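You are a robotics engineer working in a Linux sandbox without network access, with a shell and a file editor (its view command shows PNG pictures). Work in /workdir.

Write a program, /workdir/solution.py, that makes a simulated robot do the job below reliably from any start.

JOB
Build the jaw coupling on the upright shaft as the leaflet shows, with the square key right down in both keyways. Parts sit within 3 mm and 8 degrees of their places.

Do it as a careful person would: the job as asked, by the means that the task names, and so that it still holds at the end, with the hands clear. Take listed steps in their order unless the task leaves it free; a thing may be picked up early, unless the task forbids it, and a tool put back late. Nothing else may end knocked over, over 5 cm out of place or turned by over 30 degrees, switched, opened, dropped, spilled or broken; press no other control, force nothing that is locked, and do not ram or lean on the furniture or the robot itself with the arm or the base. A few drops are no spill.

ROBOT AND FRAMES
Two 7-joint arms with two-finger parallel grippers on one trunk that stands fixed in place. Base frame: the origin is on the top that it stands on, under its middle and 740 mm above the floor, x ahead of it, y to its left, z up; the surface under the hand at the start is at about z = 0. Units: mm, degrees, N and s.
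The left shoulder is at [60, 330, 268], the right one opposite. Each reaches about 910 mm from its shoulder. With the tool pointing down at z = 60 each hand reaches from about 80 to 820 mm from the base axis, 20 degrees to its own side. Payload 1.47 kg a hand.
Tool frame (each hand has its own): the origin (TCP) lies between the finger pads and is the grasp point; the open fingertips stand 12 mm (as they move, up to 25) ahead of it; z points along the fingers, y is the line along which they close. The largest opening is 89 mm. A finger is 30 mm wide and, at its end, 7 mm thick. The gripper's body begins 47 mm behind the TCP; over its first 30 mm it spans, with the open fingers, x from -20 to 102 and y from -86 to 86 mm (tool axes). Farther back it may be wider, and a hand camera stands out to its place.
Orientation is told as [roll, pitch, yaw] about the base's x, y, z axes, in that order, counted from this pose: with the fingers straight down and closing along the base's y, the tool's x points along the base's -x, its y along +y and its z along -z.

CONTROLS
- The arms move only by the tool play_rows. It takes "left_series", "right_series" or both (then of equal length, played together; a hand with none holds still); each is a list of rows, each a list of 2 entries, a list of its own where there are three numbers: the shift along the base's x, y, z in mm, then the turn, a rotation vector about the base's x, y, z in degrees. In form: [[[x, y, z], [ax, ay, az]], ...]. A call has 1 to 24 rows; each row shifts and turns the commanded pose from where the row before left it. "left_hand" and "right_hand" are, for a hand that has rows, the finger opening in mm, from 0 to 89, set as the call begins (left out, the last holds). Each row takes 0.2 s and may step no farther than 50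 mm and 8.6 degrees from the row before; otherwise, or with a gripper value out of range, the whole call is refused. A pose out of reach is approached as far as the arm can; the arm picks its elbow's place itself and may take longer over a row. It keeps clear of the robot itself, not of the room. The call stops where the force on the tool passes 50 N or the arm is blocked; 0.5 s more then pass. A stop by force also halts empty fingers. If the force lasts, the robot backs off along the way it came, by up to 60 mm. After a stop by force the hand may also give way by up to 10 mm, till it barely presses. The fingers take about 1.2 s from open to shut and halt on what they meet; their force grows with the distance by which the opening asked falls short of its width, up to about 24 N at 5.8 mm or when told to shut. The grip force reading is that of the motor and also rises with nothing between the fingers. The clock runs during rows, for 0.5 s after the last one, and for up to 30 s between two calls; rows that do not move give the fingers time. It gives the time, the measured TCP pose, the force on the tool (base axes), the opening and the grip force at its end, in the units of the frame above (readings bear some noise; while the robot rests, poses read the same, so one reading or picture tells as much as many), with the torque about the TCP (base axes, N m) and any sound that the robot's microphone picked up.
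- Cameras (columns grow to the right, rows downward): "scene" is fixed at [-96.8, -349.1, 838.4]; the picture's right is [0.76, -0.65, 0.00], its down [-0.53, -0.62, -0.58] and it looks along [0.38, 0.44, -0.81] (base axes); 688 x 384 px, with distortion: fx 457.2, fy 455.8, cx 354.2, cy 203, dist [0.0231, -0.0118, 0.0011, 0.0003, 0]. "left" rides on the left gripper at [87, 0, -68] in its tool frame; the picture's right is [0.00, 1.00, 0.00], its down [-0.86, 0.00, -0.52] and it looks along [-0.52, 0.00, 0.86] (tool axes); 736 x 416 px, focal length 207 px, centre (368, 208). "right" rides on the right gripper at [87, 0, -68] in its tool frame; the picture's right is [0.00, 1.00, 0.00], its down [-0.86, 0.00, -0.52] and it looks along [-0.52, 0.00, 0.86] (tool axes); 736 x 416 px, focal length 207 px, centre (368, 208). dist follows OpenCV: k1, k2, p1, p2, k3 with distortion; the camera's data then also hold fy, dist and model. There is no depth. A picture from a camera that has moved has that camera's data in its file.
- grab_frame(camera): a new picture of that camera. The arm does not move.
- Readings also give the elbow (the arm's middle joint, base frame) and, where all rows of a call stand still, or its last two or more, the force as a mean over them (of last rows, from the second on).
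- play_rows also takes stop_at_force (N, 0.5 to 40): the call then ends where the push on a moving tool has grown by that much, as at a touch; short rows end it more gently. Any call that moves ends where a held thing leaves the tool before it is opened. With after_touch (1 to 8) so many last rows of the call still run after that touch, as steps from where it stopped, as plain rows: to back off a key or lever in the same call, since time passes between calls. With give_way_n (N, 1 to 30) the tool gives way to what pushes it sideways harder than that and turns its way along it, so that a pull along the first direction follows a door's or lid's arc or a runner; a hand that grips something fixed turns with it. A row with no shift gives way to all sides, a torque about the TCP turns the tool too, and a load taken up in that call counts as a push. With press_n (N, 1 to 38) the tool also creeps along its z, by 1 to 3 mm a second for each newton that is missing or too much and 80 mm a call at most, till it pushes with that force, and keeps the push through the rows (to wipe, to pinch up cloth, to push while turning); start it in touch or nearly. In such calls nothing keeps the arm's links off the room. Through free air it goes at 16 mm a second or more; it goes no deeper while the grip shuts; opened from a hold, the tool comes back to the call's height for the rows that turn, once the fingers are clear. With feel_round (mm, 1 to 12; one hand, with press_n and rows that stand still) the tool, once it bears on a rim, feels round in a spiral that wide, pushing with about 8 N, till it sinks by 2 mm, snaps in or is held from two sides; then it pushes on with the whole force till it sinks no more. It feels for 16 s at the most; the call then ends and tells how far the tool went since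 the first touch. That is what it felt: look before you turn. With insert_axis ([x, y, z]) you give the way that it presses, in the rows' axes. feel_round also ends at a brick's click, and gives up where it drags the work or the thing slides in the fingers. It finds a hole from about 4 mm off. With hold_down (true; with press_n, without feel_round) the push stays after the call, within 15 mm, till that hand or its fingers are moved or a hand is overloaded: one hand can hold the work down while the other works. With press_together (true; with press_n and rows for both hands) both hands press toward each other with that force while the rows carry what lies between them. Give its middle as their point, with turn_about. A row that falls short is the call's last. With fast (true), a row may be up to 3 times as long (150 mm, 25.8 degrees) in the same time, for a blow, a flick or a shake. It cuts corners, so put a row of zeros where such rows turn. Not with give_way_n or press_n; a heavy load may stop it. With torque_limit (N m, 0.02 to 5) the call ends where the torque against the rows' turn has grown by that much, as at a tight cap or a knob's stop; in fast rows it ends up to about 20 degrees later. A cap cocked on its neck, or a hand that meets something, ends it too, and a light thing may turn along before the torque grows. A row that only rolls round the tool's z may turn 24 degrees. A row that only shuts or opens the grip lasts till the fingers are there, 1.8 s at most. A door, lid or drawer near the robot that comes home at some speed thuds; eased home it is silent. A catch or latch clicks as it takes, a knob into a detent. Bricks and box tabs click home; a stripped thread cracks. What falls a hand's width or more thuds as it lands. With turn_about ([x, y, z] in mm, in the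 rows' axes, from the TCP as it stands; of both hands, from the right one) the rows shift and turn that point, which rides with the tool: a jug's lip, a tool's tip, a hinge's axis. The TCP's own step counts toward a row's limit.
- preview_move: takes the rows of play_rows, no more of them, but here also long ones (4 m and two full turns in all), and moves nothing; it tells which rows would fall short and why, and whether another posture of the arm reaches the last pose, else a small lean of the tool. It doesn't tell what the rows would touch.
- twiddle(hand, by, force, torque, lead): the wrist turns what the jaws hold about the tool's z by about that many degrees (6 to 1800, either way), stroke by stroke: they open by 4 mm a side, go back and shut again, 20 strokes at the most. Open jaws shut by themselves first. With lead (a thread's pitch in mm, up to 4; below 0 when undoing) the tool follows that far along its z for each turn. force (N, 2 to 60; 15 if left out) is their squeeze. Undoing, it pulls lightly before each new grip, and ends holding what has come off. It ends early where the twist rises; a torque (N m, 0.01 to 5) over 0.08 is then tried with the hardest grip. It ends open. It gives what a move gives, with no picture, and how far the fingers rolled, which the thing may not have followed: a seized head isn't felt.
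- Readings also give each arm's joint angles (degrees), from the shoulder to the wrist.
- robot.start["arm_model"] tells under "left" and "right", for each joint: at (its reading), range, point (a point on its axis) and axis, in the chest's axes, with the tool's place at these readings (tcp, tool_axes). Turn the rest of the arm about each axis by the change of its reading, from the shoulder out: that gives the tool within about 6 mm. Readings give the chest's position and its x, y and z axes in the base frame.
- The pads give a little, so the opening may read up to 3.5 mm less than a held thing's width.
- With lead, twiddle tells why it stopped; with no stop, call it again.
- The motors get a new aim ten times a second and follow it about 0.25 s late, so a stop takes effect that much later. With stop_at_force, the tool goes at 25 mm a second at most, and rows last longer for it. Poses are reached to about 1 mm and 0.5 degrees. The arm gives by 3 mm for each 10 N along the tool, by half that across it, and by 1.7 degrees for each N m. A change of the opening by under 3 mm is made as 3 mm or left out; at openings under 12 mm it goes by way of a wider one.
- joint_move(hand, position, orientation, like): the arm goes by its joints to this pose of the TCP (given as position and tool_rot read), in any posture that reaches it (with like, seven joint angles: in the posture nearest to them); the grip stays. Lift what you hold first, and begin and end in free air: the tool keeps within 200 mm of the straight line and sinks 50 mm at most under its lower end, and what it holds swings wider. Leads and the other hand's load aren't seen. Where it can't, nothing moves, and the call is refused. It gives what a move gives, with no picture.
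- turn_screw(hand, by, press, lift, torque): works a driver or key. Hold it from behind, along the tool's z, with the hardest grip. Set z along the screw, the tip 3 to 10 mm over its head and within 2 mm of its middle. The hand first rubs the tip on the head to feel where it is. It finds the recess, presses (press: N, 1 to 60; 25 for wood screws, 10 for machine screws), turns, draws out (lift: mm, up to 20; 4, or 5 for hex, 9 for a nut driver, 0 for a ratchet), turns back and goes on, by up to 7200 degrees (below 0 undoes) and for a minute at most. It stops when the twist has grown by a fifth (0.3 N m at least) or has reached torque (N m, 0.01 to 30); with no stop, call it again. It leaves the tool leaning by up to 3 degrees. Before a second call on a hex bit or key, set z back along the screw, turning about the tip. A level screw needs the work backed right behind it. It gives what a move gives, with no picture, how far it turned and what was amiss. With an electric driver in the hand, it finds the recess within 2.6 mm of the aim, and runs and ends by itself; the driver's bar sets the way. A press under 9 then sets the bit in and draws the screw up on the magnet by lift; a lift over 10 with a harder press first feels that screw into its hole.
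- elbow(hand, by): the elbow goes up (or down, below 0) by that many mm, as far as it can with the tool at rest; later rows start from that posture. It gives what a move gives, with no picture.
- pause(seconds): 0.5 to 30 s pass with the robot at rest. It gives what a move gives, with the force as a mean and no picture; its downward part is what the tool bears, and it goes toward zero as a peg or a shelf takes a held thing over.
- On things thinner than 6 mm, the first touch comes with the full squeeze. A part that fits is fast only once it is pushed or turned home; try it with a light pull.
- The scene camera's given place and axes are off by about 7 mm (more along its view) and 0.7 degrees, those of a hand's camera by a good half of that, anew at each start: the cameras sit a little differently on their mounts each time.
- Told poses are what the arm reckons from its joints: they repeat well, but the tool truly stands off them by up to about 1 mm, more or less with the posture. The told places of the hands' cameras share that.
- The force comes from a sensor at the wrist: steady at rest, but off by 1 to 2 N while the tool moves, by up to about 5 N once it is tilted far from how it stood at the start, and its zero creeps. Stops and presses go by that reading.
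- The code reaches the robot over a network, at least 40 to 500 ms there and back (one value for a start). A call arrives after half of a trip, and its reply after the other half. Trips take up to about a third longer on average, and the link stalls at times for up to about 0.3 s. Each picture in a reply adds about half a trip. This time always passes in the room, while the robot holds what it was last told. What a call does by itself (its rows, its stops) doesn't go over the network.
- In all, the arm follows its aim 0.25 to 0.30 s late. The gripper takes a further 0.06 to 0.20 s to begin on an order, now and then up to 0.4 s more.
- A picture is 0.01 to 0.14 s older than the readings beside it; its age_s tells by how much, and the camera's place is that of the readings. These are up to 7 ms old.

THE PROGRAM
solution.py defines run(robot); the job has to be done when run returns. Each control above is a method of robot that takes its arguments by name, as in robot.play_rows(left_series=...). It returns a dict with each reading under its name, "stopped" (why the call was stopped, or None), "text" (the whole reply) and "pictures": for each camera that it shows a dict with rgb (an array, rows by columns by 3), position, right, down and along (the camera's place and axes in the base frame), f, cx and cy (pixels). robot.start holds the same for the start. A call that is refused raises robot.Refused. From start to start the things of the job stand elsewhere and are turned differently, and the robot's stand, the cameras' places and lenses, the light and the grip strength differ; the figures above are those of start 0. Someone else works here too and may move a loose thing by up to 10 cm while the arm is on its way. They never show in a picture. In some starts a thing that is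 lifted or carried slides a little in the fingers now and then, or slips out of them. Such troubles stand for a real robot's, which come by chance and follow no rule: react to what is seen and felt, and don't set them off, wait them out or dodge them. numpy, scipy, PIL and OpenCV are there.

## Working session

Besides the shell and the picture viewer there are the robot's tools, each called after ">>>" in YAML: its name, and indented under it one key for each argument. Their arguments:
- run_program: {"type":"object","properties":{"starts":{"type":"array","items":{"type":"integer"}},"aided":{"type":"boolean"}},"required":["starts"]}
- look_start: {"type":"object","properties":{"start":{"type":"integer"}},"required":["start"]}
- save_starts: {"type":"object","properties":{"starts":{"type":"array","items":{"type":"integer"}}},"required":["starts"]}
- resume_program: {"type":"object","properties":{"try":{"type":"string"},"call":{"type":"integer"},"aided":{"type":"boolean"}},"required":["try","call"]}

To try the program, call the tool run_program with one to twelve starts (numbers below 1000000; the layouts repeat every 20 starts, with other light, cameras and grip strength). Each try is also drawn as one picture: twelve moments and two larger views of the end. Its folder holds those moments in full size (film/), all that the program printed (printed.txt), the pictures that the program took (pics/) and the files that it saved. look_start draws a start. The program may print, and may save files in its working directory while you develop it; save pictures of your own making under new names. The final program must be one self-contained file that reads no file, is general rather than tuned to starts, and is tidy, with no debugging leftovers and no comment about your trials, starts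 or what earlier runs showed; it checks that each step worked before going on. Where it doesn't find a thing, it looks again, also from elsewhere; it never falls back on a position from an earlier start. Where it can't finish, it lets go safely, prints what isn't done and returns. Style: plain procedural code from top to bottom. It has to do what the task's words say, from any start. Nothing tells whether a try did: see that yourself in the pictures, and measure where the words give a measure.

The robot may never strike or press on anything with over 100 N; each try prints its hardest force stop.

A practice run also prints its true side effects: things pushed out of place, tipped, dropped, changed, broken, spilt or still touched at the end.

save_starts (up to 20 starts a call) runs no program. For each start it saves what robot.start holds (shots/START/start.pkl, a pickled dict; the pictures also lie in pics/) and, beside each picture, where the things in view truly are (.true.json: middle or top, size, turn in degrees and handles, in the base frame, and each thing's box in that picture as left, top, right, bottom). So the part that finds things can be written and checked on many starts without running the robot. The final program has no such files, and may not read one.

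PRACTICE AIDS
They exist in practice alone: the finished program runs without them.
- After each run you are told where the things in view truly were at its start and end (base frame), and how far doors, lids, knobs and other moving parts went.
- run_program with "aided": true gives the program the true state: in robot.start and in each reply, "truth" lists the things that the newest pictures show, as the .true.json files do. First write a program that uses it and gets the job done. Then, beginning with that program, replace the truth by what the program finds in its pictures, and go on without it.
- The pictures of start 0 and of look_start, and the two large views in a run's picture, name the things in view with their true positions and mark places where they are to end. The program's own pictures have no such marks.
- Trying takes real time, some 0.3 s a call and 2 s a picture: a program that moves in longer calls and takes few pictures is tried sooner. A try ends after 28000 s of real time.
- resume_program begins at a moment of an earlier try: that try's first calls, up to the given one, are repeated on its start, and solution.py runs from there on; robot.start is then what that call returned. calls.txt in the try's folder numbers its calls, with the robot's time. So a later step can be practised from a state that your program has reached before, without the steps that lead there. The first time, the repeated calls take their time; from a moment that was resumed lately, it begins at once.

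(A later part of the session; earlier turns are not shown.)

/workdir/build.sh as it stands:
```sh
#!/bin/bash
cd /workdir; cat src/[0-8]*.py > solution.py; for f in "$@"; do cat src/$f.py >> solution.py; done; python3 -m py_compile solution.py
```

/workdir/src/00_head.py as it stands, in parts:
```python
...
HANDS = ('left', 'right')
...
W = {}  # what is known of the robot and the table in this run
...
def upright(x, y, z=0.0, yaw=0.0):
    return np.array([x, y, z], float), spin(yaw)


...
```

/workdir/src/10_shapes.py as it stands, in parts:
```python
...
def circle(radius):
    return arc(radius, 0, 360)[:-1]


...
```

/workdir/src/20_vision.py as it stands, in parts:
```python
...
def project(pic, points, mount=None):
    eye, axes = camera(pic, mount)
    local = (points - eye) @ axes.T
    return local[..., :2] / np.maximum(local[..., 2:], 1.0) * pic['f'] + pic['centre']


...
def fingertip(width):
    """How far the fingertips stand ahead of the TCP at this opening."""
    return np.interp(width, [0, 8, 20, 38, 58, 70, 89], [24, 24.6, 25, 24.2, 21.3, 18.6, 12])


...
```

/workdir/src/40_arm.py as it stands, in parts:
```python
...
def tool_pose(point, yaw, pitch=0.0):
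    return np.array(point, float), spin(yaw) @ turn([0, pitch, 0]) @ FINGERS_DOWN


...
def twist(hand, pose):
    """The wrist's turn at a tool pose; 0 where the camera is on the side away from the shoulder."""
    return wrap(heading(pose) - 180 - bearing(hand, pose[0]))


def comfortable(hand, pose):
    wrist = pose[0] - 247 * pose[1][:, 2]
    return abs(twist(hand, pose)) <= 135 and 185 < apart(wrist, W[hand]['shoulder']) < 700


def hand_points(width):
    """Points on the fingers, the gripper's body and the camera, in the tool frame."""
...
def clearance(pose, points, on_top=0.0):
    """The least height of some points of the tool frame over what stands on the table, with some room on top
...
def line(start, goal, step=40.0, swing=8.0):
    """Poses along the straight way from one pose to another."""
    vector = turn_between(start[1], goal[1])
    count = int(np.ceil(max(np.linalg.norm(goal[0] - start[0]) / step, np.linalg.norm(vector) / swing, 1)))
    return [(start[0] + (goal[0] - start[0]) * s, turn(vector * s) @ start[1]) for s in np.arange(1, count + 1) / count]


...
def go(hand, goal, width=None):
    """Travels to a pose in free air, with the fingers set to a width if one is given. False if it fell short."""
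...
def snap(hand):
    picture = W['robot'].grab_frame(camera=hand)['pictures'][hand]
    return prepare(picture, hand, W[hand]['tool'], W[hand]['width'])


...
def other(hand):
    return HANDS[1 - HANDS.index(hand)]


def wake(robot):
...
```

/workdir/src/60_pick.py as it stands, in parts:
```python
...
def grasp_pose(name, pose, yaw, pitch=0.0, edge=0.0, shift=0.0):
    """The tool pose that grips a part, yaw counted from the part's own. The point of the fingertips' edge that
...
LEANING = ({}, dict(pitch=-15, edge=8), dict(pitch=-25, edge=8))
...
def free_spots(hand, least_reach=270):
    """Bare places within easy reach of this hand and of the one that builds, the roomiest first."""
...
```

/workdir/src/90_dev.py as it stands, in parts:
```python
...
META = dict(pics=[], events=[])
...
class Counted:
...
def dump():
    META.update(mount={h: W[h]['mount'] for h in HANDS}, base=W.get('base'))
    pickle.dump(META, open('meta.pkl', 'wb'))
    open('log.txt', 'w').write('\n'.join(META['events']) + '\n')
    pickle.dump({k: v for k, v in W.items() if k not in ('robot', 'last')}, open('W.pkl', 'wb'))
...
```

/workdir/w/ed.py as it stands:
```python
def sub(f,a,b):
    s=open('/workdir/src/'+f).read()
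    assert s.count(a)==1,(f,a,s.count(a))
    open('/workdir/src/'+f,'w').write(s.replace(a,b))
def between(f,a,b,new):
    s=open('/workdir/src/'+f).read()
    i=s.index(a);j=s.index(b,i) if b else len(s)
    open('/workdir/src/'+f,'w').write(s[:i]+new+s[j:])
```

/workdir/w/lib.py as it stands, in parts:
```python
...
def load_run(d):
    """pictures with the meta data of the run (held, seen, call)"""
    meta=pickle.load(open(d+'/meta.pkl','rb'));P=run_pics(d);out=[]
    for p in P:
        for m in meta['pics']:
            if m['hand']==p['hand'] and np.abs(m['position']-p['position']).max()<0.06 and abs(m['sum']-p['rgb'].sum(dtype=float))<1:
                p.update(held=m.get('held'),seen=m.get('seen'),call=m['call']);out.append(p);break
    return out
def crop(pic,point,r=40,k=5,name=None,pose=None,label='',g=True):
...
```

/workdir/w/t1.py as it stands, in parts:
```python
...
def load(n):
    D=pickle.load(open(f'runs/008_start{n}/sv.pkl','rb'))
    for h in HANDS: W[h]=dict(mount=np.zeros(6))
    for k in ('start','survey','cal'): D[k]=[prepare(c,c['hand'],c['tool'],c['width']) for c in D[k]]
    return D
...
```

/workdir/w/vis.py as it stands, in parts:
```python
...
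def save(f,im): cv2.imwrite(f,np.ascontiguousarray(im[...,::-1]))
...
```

View /workdir/w/a.png

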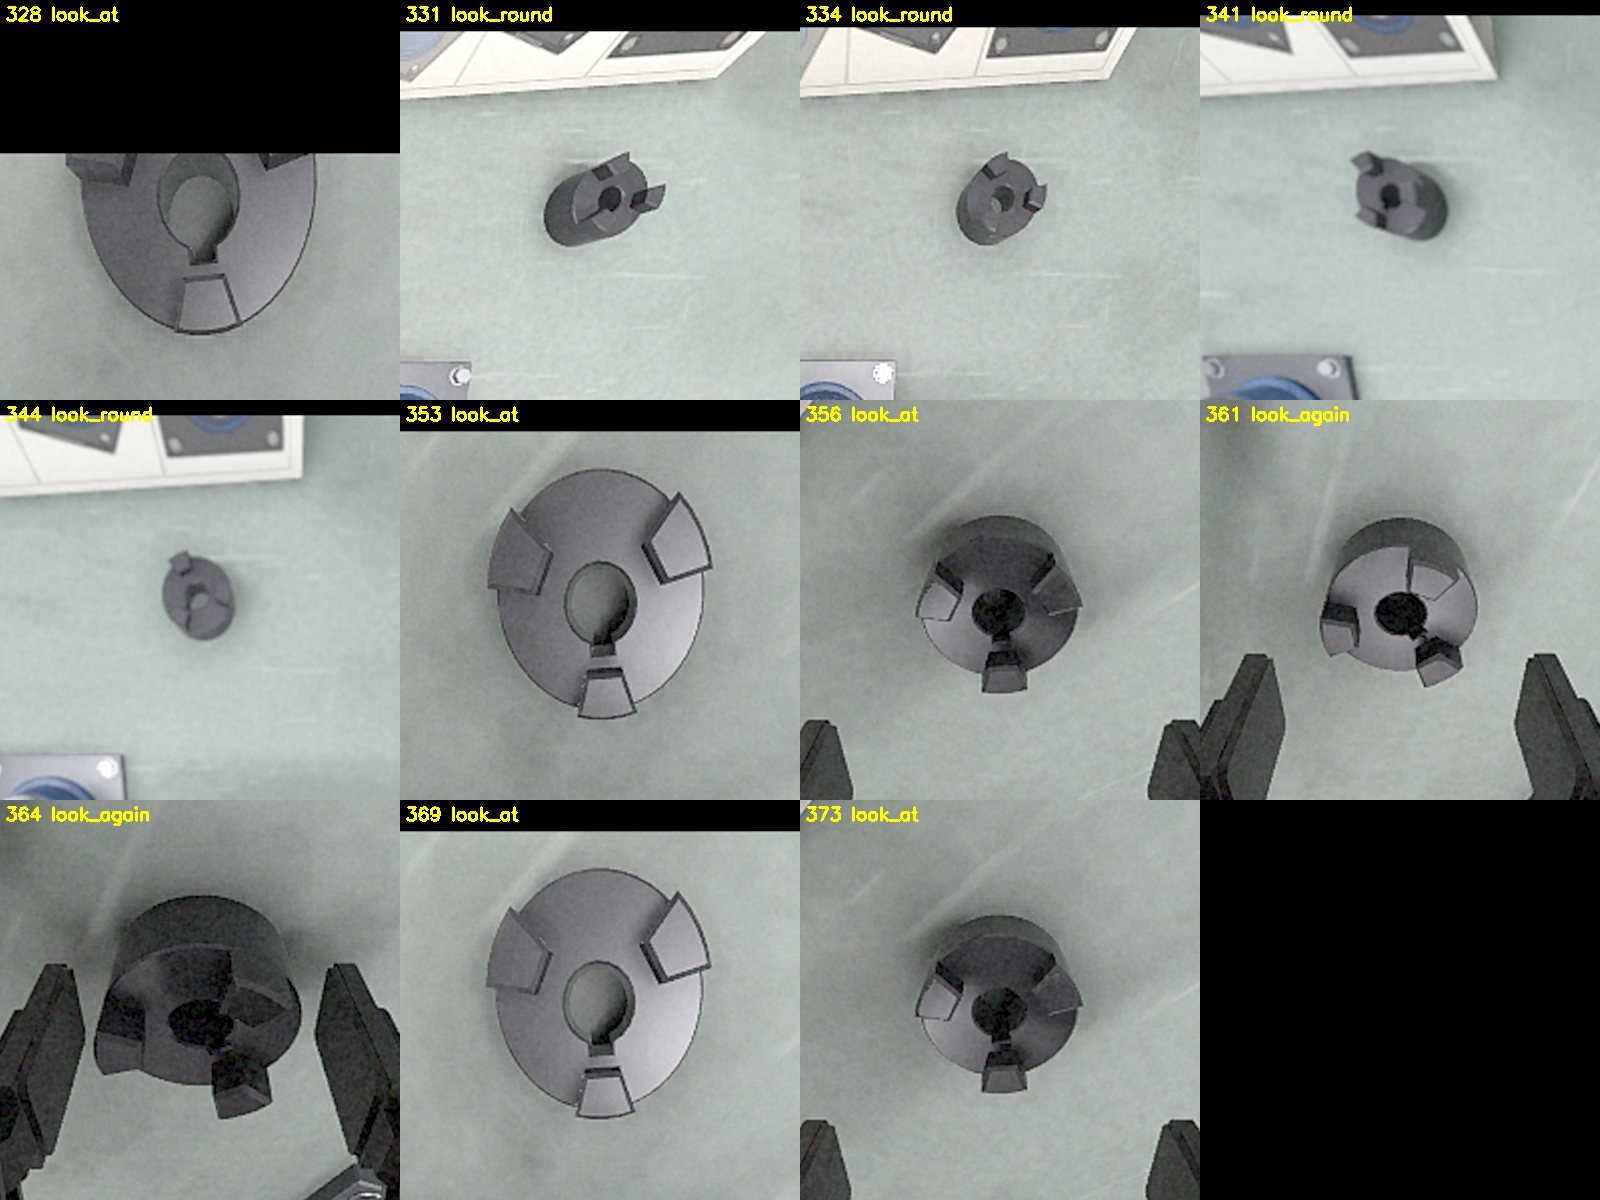

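```bash
cd /workdir && ls runs/013_start83/film | head -20; tail -22 runs/013_start87/calls.txt | awk '{print $4}' | uniq -c; cat > w/c1.py <<'E'
exec(open('w/lib.py').read())
for d,name in (('013_start83','spider'),('013_start87','black hub')):
    W.update(pickle.load(open(f'runs/{d}/W.pkl','rb')));W['top']=110
    pose=W['places'][name][0][1]
    print(d,pose[0],W['main'],[np.round(s[:2]).tolist() for s in free_spots(W['main'])],[np.round(s[:2]).tolist() for s in free_spots(other(W['main']))])
    for h in HANDS:
      for st in LEANING:
        print(h,st,[(y,round(twist(h,g)),round(min(clearance(g,hand_points(w)) for w in (56,73)))) for y in range(0,360,30) for g in [grasp_pose(name,pose,y,**st)] if comfortable(h,g)])
E
python3 w/c1.py
```

```text
00_0s.png
01_19s.png
02_43s.png
03_60s.png
04_80s.png
05_108s.png
06_131s.png
07_168s.png
08_204s.png
09_241s.png
10_301s.png
11_350s.png
      1 grab_frame
      1 preview_move
      1 play_rows
      1 grab_frame
      1 play_rows
      1 joint_move
     16 preview_move
013_start83 [397.24 -20.24   0.  ] right [[172.0, 112.0], [172.0, 168.0], [220.0, 140.0], [220.0, 196.0], [348.0, -296.0], [350.0, -352.0]] [[242.0, 104.0], [170.0, 62.0], [304.0, 174.0], [304.0, -174.0], [416.0, 18.0], [414.0, -38.0]]
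left {} [(0, -47, -36), (30, -17, -51), (60, 13, -43), (90, 43, -1), (120, 73, -46), (150, 103, -31), (180, 133, -36), (300, -107, -36), (330, -77, -36)]
left {'pitch': -15, 'edge': 8} [(0, -48, -53), (30, -18, -71), (60, 13, -79), (90, 43, -37), (120, 73, -83), (150, 103, -56), (180, 133, -6), (300, -108, -61), (330, -78, -61)]
left {'pitch': -25, 'edge': 8} [(0, -47, -56), (30, -17, -97), (60, 12, -109), (90, 42, -67), (120, 72, -112), (150, 102, -82), (180, 132, -7), (300, -107, -80), (330, -77, -80)]
right {} [(30, -106, -51), (60, -76, -43), (90, -46, -1), (120, -16, -46), (150, 14, -31), (180, 44, -36), (210, 74, -51), (240, 104, -36), (270, 134, -36)]
right {'pitch': -15, 'edge': 8} [(30, -106, -71), (60, -76, -79), (90, -46, -37), (120, -16, -83), (150, 14, -56), (180, 44, -6), (210, 74, -53), (240, 104, -61), (270, 134, -61)]
right {'pitch': -25, 'edge': 8} [(30, -106, -97), (60, -76, -109), (90, -46, -67), (120, -16, -112), (150, 14, -82), (180, 44, -7), (210, 74, -56), (240, 104, -75), (270, 134, -80)]
013_start87 [  79.11 -201.54   -0.  ] right [[172.0, 90.0], [224.0, 68.0], [364.0, -482.0], [342.0, -396.0], [280.0, 66.0], [220.0, 12.0]] [[204.0, 78.0], [258.0, 66.0], [222.0, 24.0], [314.0, 68.0], [214.0, -52.0], [246.0, 120.0]]
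left {} [(0, -47, -20), (30, -17, -20), (60, 13, -24), (90, 43, -26), (120, 73, 2), (150, 103, 2), (180, 133, -26), (300, -107, 2), (330, -77, 2)]
left {'pitch': -15, 'edge': 8} [(0, -47, -19), (30, -17, -18), (60, 13, -18), (90, 43, -51), (120, 73, -22), (150, 103, -3), (180, 133, -51), (300, -107, -17), (330, -77, -17)]
left {'pitch': -25, 'edge': 8} [(0, -47, -18), (30, -17, -14), (60, 13, -17), (90, 43, -69), (120, 73, -42), (150, 103, -42), (180, 133, -69), (300, -107, -12), (330, -77, -14)]
right {} []
right {'pitch': -15, 'edge': 8} [(210, -7, -18), (240, 24, -18)]
right {'pitch': -25, 'edge': 8} [(150, -66, -42), (180, -36, -69), (210, -7, -12), (240, 23, -17), (270, 53, -14)]
```

View /workdir/runs/013_start83/film.png

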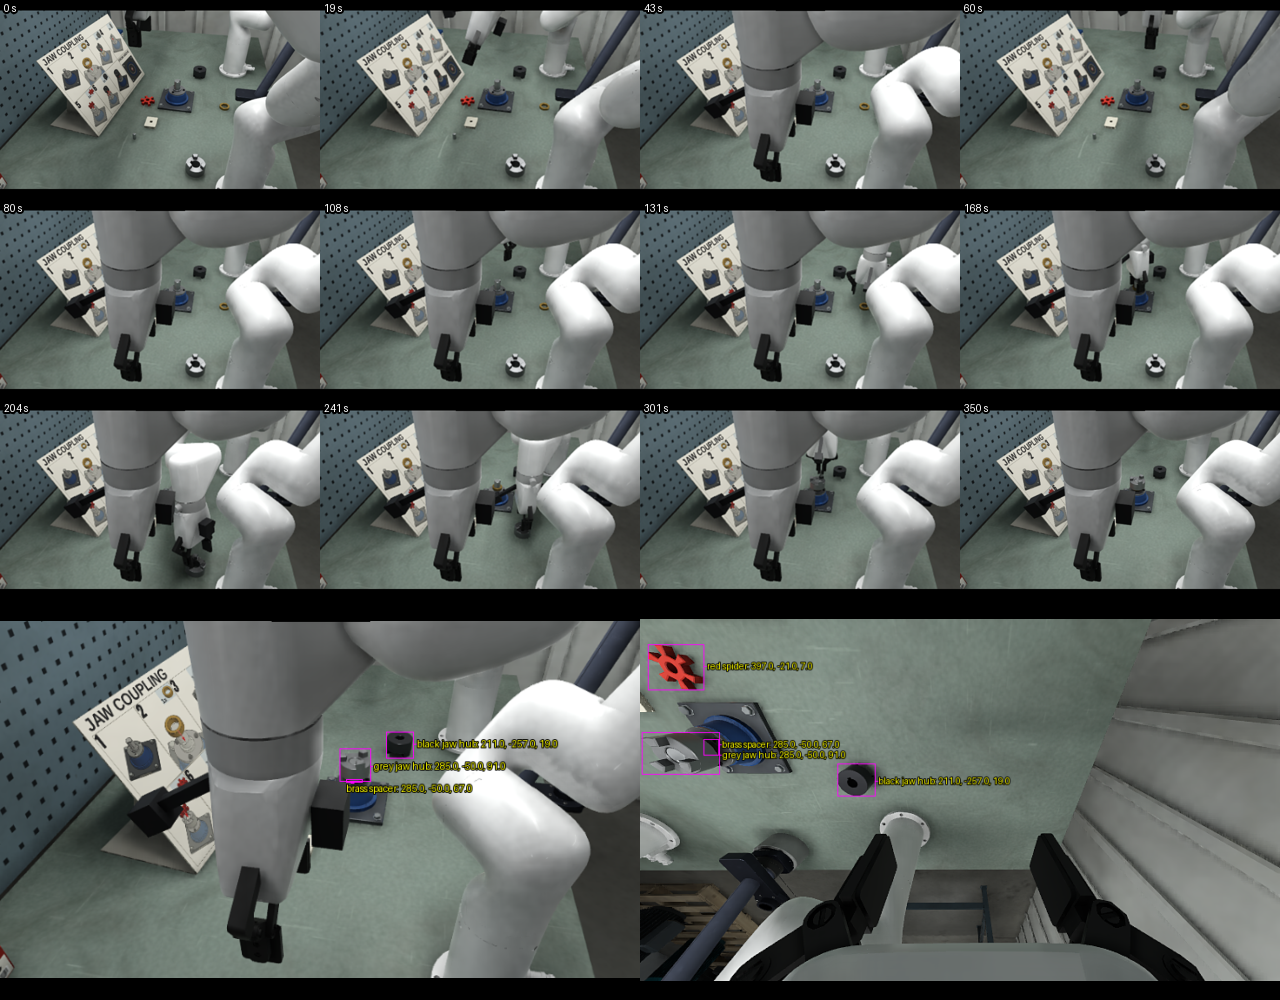

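```bash
cd /workdir && cat > src/x3.py <<'E'
def run(robot):
    wake(Counted(robot))
    for k,(yaw,width) in enumerate(((180,70),(270,70),(270,22),(225,50))):
        go('right', tool_pose([330,-60,150],yaw), width)
        if k==0:
            go('left', tool_pose([330,230,150],270,60))
        snap('left')
        META['events'].append(repr([W['right']['tool'][0].tolist(),W['right']['tool'][1].tolist(),W['right']['width']]))
    dump()
E
python3 - <<'E'
import numpy as np
exec(open('/workdir/w/lib.py').read())
p=tool_pose([330,230,150],90,60);print(p[1])
p=tool_pose([330,230,150],270,60);print(p[1])
E
```

```text
[[-0.   -1.   -0.  ]
 [-0.5   0.   -0.87]
 [ 0.87  0.   -0.5 ]]
[[ 0.    1.    0.  ]
 [ 0.5  -0.    0.87]
 [ 0.87  0.   -0.5 ]]
```

```bash
cd /workdir && cat > src/x3.py <<'E'
def run(robot):
    wake(Counted(robot))
    W['fixed']=np.zeros((380,620));W['loose']=W['fixed'];W['base']=upright(335,100)
    go('right', tool_pose([300,-170,110],180))
    go('left', tool_pose([300,30,200],90,70))
    out=[]
    for k,(yaw,width) in enumerate(((180,72),(270,72),(270,22),(90,52))):
        go('right', tool_pose([300,-170,110],yaw), width)
        snap('left')
        out.append((W['right']['tool'],W['right']['width']))
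    pickle.dump(out,open('out.pkl','wb'))
    dump()
E
./build.sh 90_dev x3
```

```text
(no output)
```

>>> run_program:
  starts: [0]

```text
start 0: the program ran to its end; ended at 34 s after 19 calls; force stops 0; side effects: none; picture: runs/014_start0/film.png
truly, at the start (base frame, mm): brass spacer middle [454.0, 42.0, 5.0], turned 77.0 degrees; grey jaw hub middle [283.0, 237.0, 19.0], turned 49.0 degrees; square key middle [456.0, 163.0, 13.0], turned 145.0 degrees; red spider middle [231.0, -210.0, 7.0], turned -164.0 degrees; black jaw hub middle [213.0, -101.0, 19.0], turned -114.0 degrees; key block middle [405.0, 250.0, 6.0], turned -90.0 degrees; leaflet middle [656.0, 44.0, 133.0], turned -95.0 degrees
truly, at the end (base frame, mm): brass spacer middle [454.0, 42.0, 5.0], turned 77.0 degrees; grey jaw hub middle [283.0, 237.0, 19.0], turned 49.0 degrees; square key middle [456.0, 163.0, 13.0], turned 145.0 degrees; red spider middle [231.0, -210.0, 7.0], turned -164.0 degrees; black jaw hub middle [213.0, -101.0, 19.0], turned -114.0 degrees; key block middle [405.0, 250.0, 6.0], turned -90.0 degrees; leaflet middle [656.0, 44.0, 133.0], turned -95.0 degrees
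```

```bash
cd /workdir && cat > w/c2.py <<'E'
exec(open('w/lib.py').read())
d='runs/014_start0';P=load_run(d);O=pickle.load(open(d+'/out.pkl','rb'))
W['left']['mount']=np.array([2,1,-11,0,0,0.])
ims=[]
def bx(x0,x1,y,z0,z1):
    c=np.array([[x,yy,z] for x in (x0,x1) for yy in (-y,y) for z in (z0,z1)],float)
    return [(c[i],c[j]) for i in range(8) for j in range(i) if np.sum(c[i]!=c[j])==1]
for p,(tool,w) in zip(P,O):
    r,k=125,3
    c=tool[0]+tool[1]@[20,0,-60]
    im=crop(p,c,r,k).copy()
    u,v=np.round(project(p,c)).astype(int)
    for col,b in (((255,255,0),bx(55,104,25,-110,-55)),((0,255,255),bx(-20,20,w/2+42,-77,-47)),((255,0,255),bx(-40,40,62,-150,-77))):
        for a,e in b:
            q=(project(p,np.array([a,e])@tool[1].T+tool[0])-[u-r,v-r])*k
            cv2.line(im,tuple(q[0].astype(int).tolist()),tuple(q[1].astype(int).tolist()),col,1,cv2.LINE_AA)
    ims.append(im)
save('w/a.png',mosaic(ims,2))
E
python3 w/c2.py
```

```text
(no output)
```

View /workdir/w/a.png

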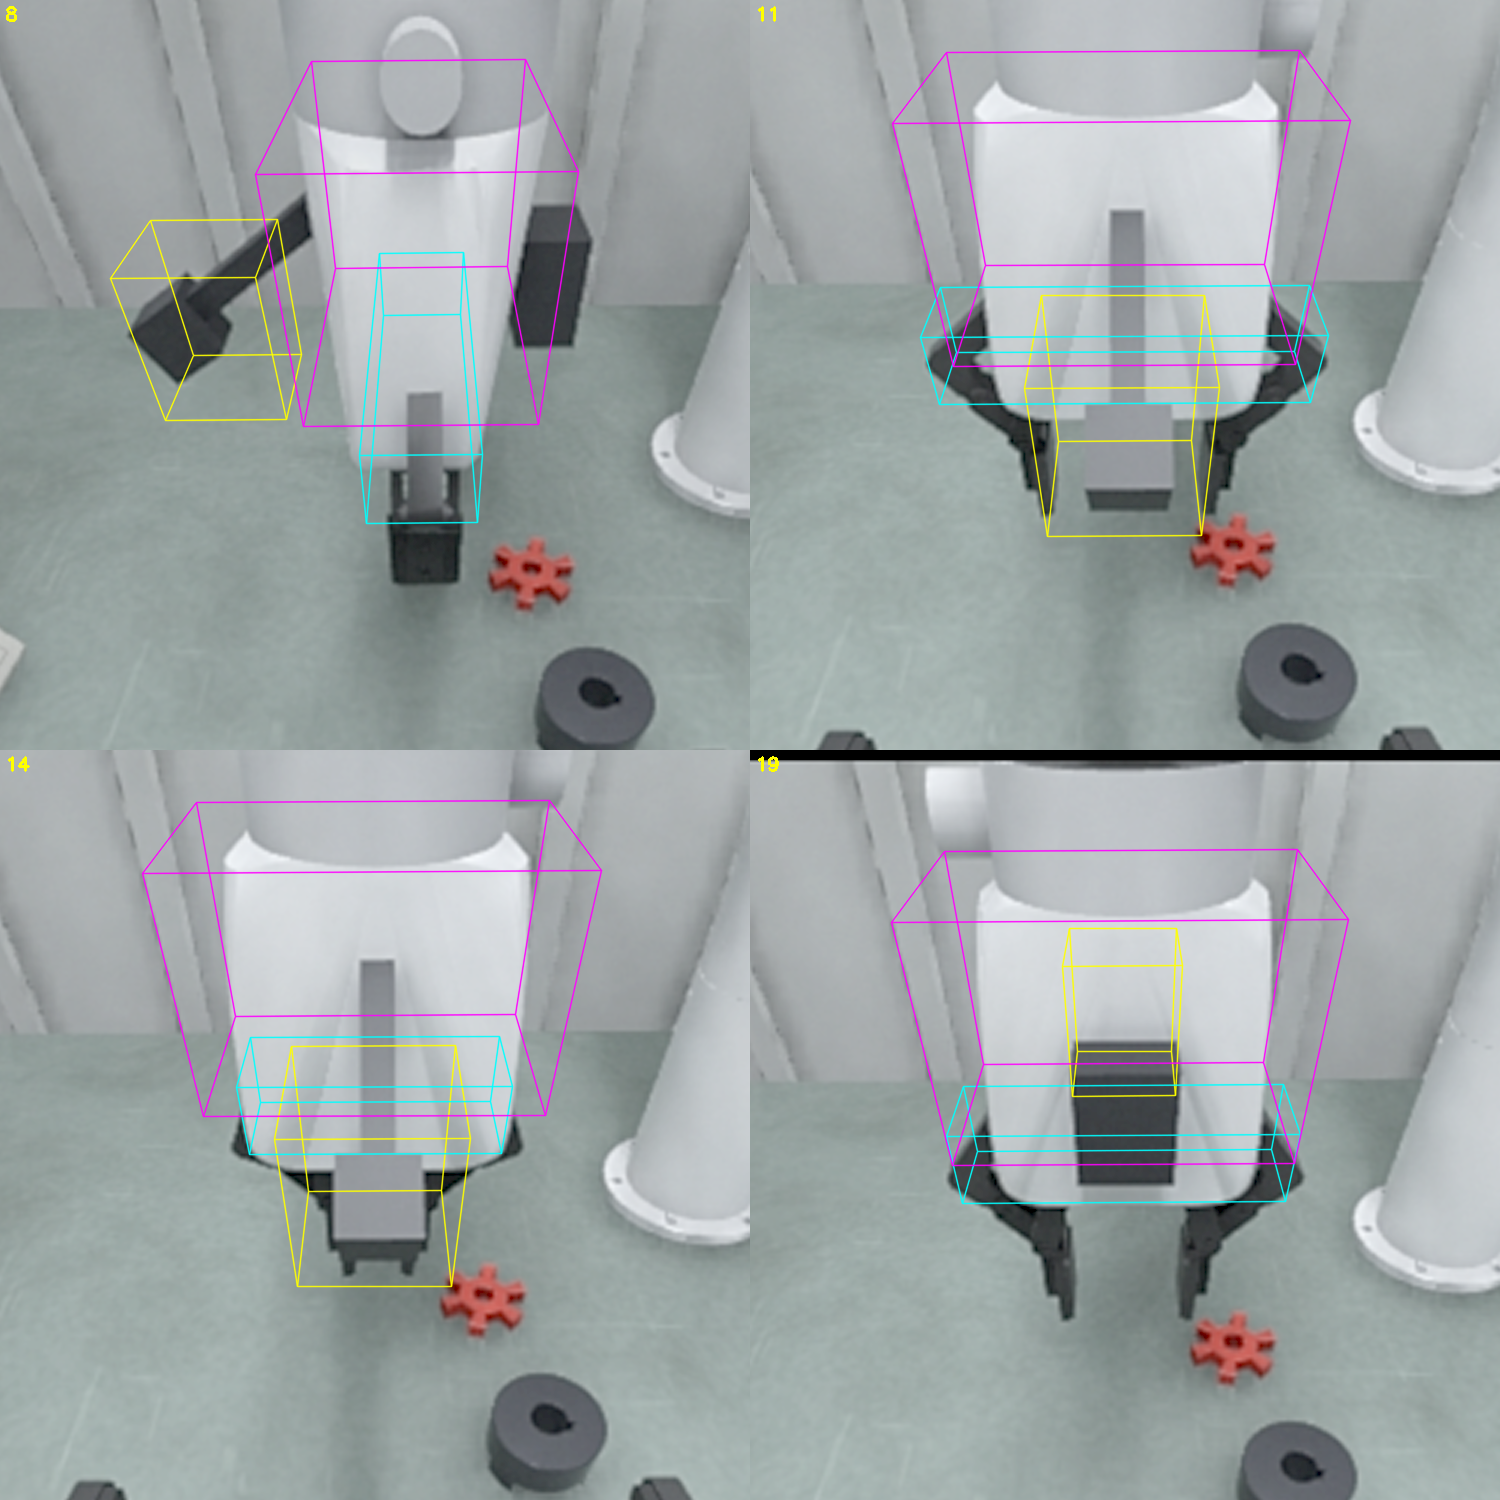

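```bash
cd /workdir && python3 - <<'E'
exec(open('/workdir/w/ed.py').read())
between('40_arm.py',"def hand_points","def clearance",'''def hand_points(width):
    """Points on the fingers, the gripper's body, the camera and the wrist, in the tool frame."""
    fingers = [[x, side * (width / 2 + out), fingertip(width) - back] for x in range(-15, 16, 5) for side in (-1, 1)
               for back, out in ((0, 0), (0, 4), (0, 7), (6, 12), (20, 15), (38, 22), (52, 34), (66, 47))]
    body = [[side * x, y, z] for x, z in ((0, -47), (23, -47), (35, -100), (45, -150)) for side in (-1, 1)
            for y in range(-54, 55, 12)]
    boxes = [[x, y, z] for x, z in ((45, -90), (70, -60), (88, -54), (106, -60), (106, -90), (-42, -80), (-60, -80),
                                    (-60, -135)) for y in (-20, -7, 7, 20)]
    wrist = [[x, y, z] for radius, z in ((70, -165), (85, -240)) for x, y in circle(radius)[::4]]
    return np.array(fingers + body + boxes + wrist)


''')
E
python3 w/c1.py; cat > w/m1.py <<'E'
exec(open('w/lib.py').read())
ims=[]
for d in sys.argv[1:]:
    W.update(pickle.load(open(f'runs/{d}/W.pkl','rb')))
    im=cv2.applyColorMap((np.sqrt(np.maximum(W['fixed'],W['loose'])/270)*255).astype(np.uint8)[::-1,::-1],cv2.COLORMAP_TURBO)[...,::-1]
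    ims.append(cv2.resize(im,None,fx=1.3,fy=1.3,interpolation=cv2.INTER_NEAREST))
save('w/a.png',mosaic(ims,2))
E
python3 w/m1.py 013_start87 013_start83 013_start81 013_start91
```

```text
013_start83 [397.24 -20.24   0.  ] right [[172.0, 112.0], [172.0, 168.0], [220.0, 140.0], [220.0, 196.0], [348.0, -296.0], [350.0, -352.0]] [[242.0, 104.0], [170.0, 62.0], [304.0, 174.0], [304.0, -174.0], [416.0, 18.0], [414.0, -38.0]]
left {} [(0, -47, -35), (30, -17, -35), (60, 13, 5), (90, 43, 5), (120, 73, 5), (150, 103, -12), (180, 133, -35), (300, -107, -29), (330, -77, -12)]
left {'pitch': -15, 'edge': 8} [(0, -48, -37), (30, -18, -6), (60, 13, -22), (90, 43, -33), (120, 73, -14), (150, 103, -6), (180, 133, -6), (300, -108, -51), (330, -78, -6)]
left {'pitch': -25, 'edge': 8} [(0, -47, -45), (30, -17, -2), (60, 12, -57), (90, 42, -68), (120, 72, -45), (150, 102, -2), (180, 132, -7), (300, -107, -69), (330, -77, -7)]
right {} [(30, -106, -35), (60, -76, 5), (90, -46, 5), (120, -16, 5), (150, 14, -12), (180, 44, -35), (210, 74, -35), (240, 104, 5), (270, 134, -29)]
right {'pitch': -15, 'edge': 8} [(30, -106, -6), (60, -76, -22), (90, -46, -33), (120, -16, -14), (150, 14, -6), (180, 44, -6), (210, 74, -37), (240, 104, 5), (270, 134, -51)]
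right {'pitch': -25, 'edge': 8} [(30, -106, -2), (60, -76, -57), (90, -46, -68), (120, -16, -45), (150, 14, -2), (180, 44, -7), (210, 74, -41), (240, 104, -3), (270, 134, -69)]
013_start87 [  79.11 -201.54   -0.  ] right [[172.0, 90.0], [224.0, 68.0], [364.0, -482.0], [342.0, -396.0], [280.0, 66.0], [220.0, 12.0]] [[204.0, 78.0], [258.0, 66.0], [222.0, 24.0], [314.0, 68.0], [214.0, -52.0], [246.0, 120.0]]
left {} [(0, -47, -20), (30, -17, -20), (60, 13, -24), (90, 43, -20), (120, 73, 2), (150, 103, 2), (180, 133, -20), (300, -107, 2), (330, -77, 2)]
left {'pitch': -15, 'edge': 8} [(0, -47, -19), (30, -17, -18), (60, 13, -18), (90, 43, -17), (120, 73, 6), (150, 103, -10), (180, 133, -20), (300, -107, -17), (330, -77, -17)]
left {'pitch': -25, 'edge': 8} [(0, -47, -18), (30, -17, -14), (60, 13, -17), (90, 43, 5), (120, 73, -32), (150, 103, -59), (180, 133, -21), (300, -107, -12), (330, -77, -14)]
right {} []
right {'pitch': -15, 'edge': 8} [(210, -7, -18), (240, 24, -18)]
right {'pitch': -25, 'edge': 8} [(150, -66, -59), (180, -36, -21), (210, -7, -12), (240, 23, -17), (270, 53, -14)]
```

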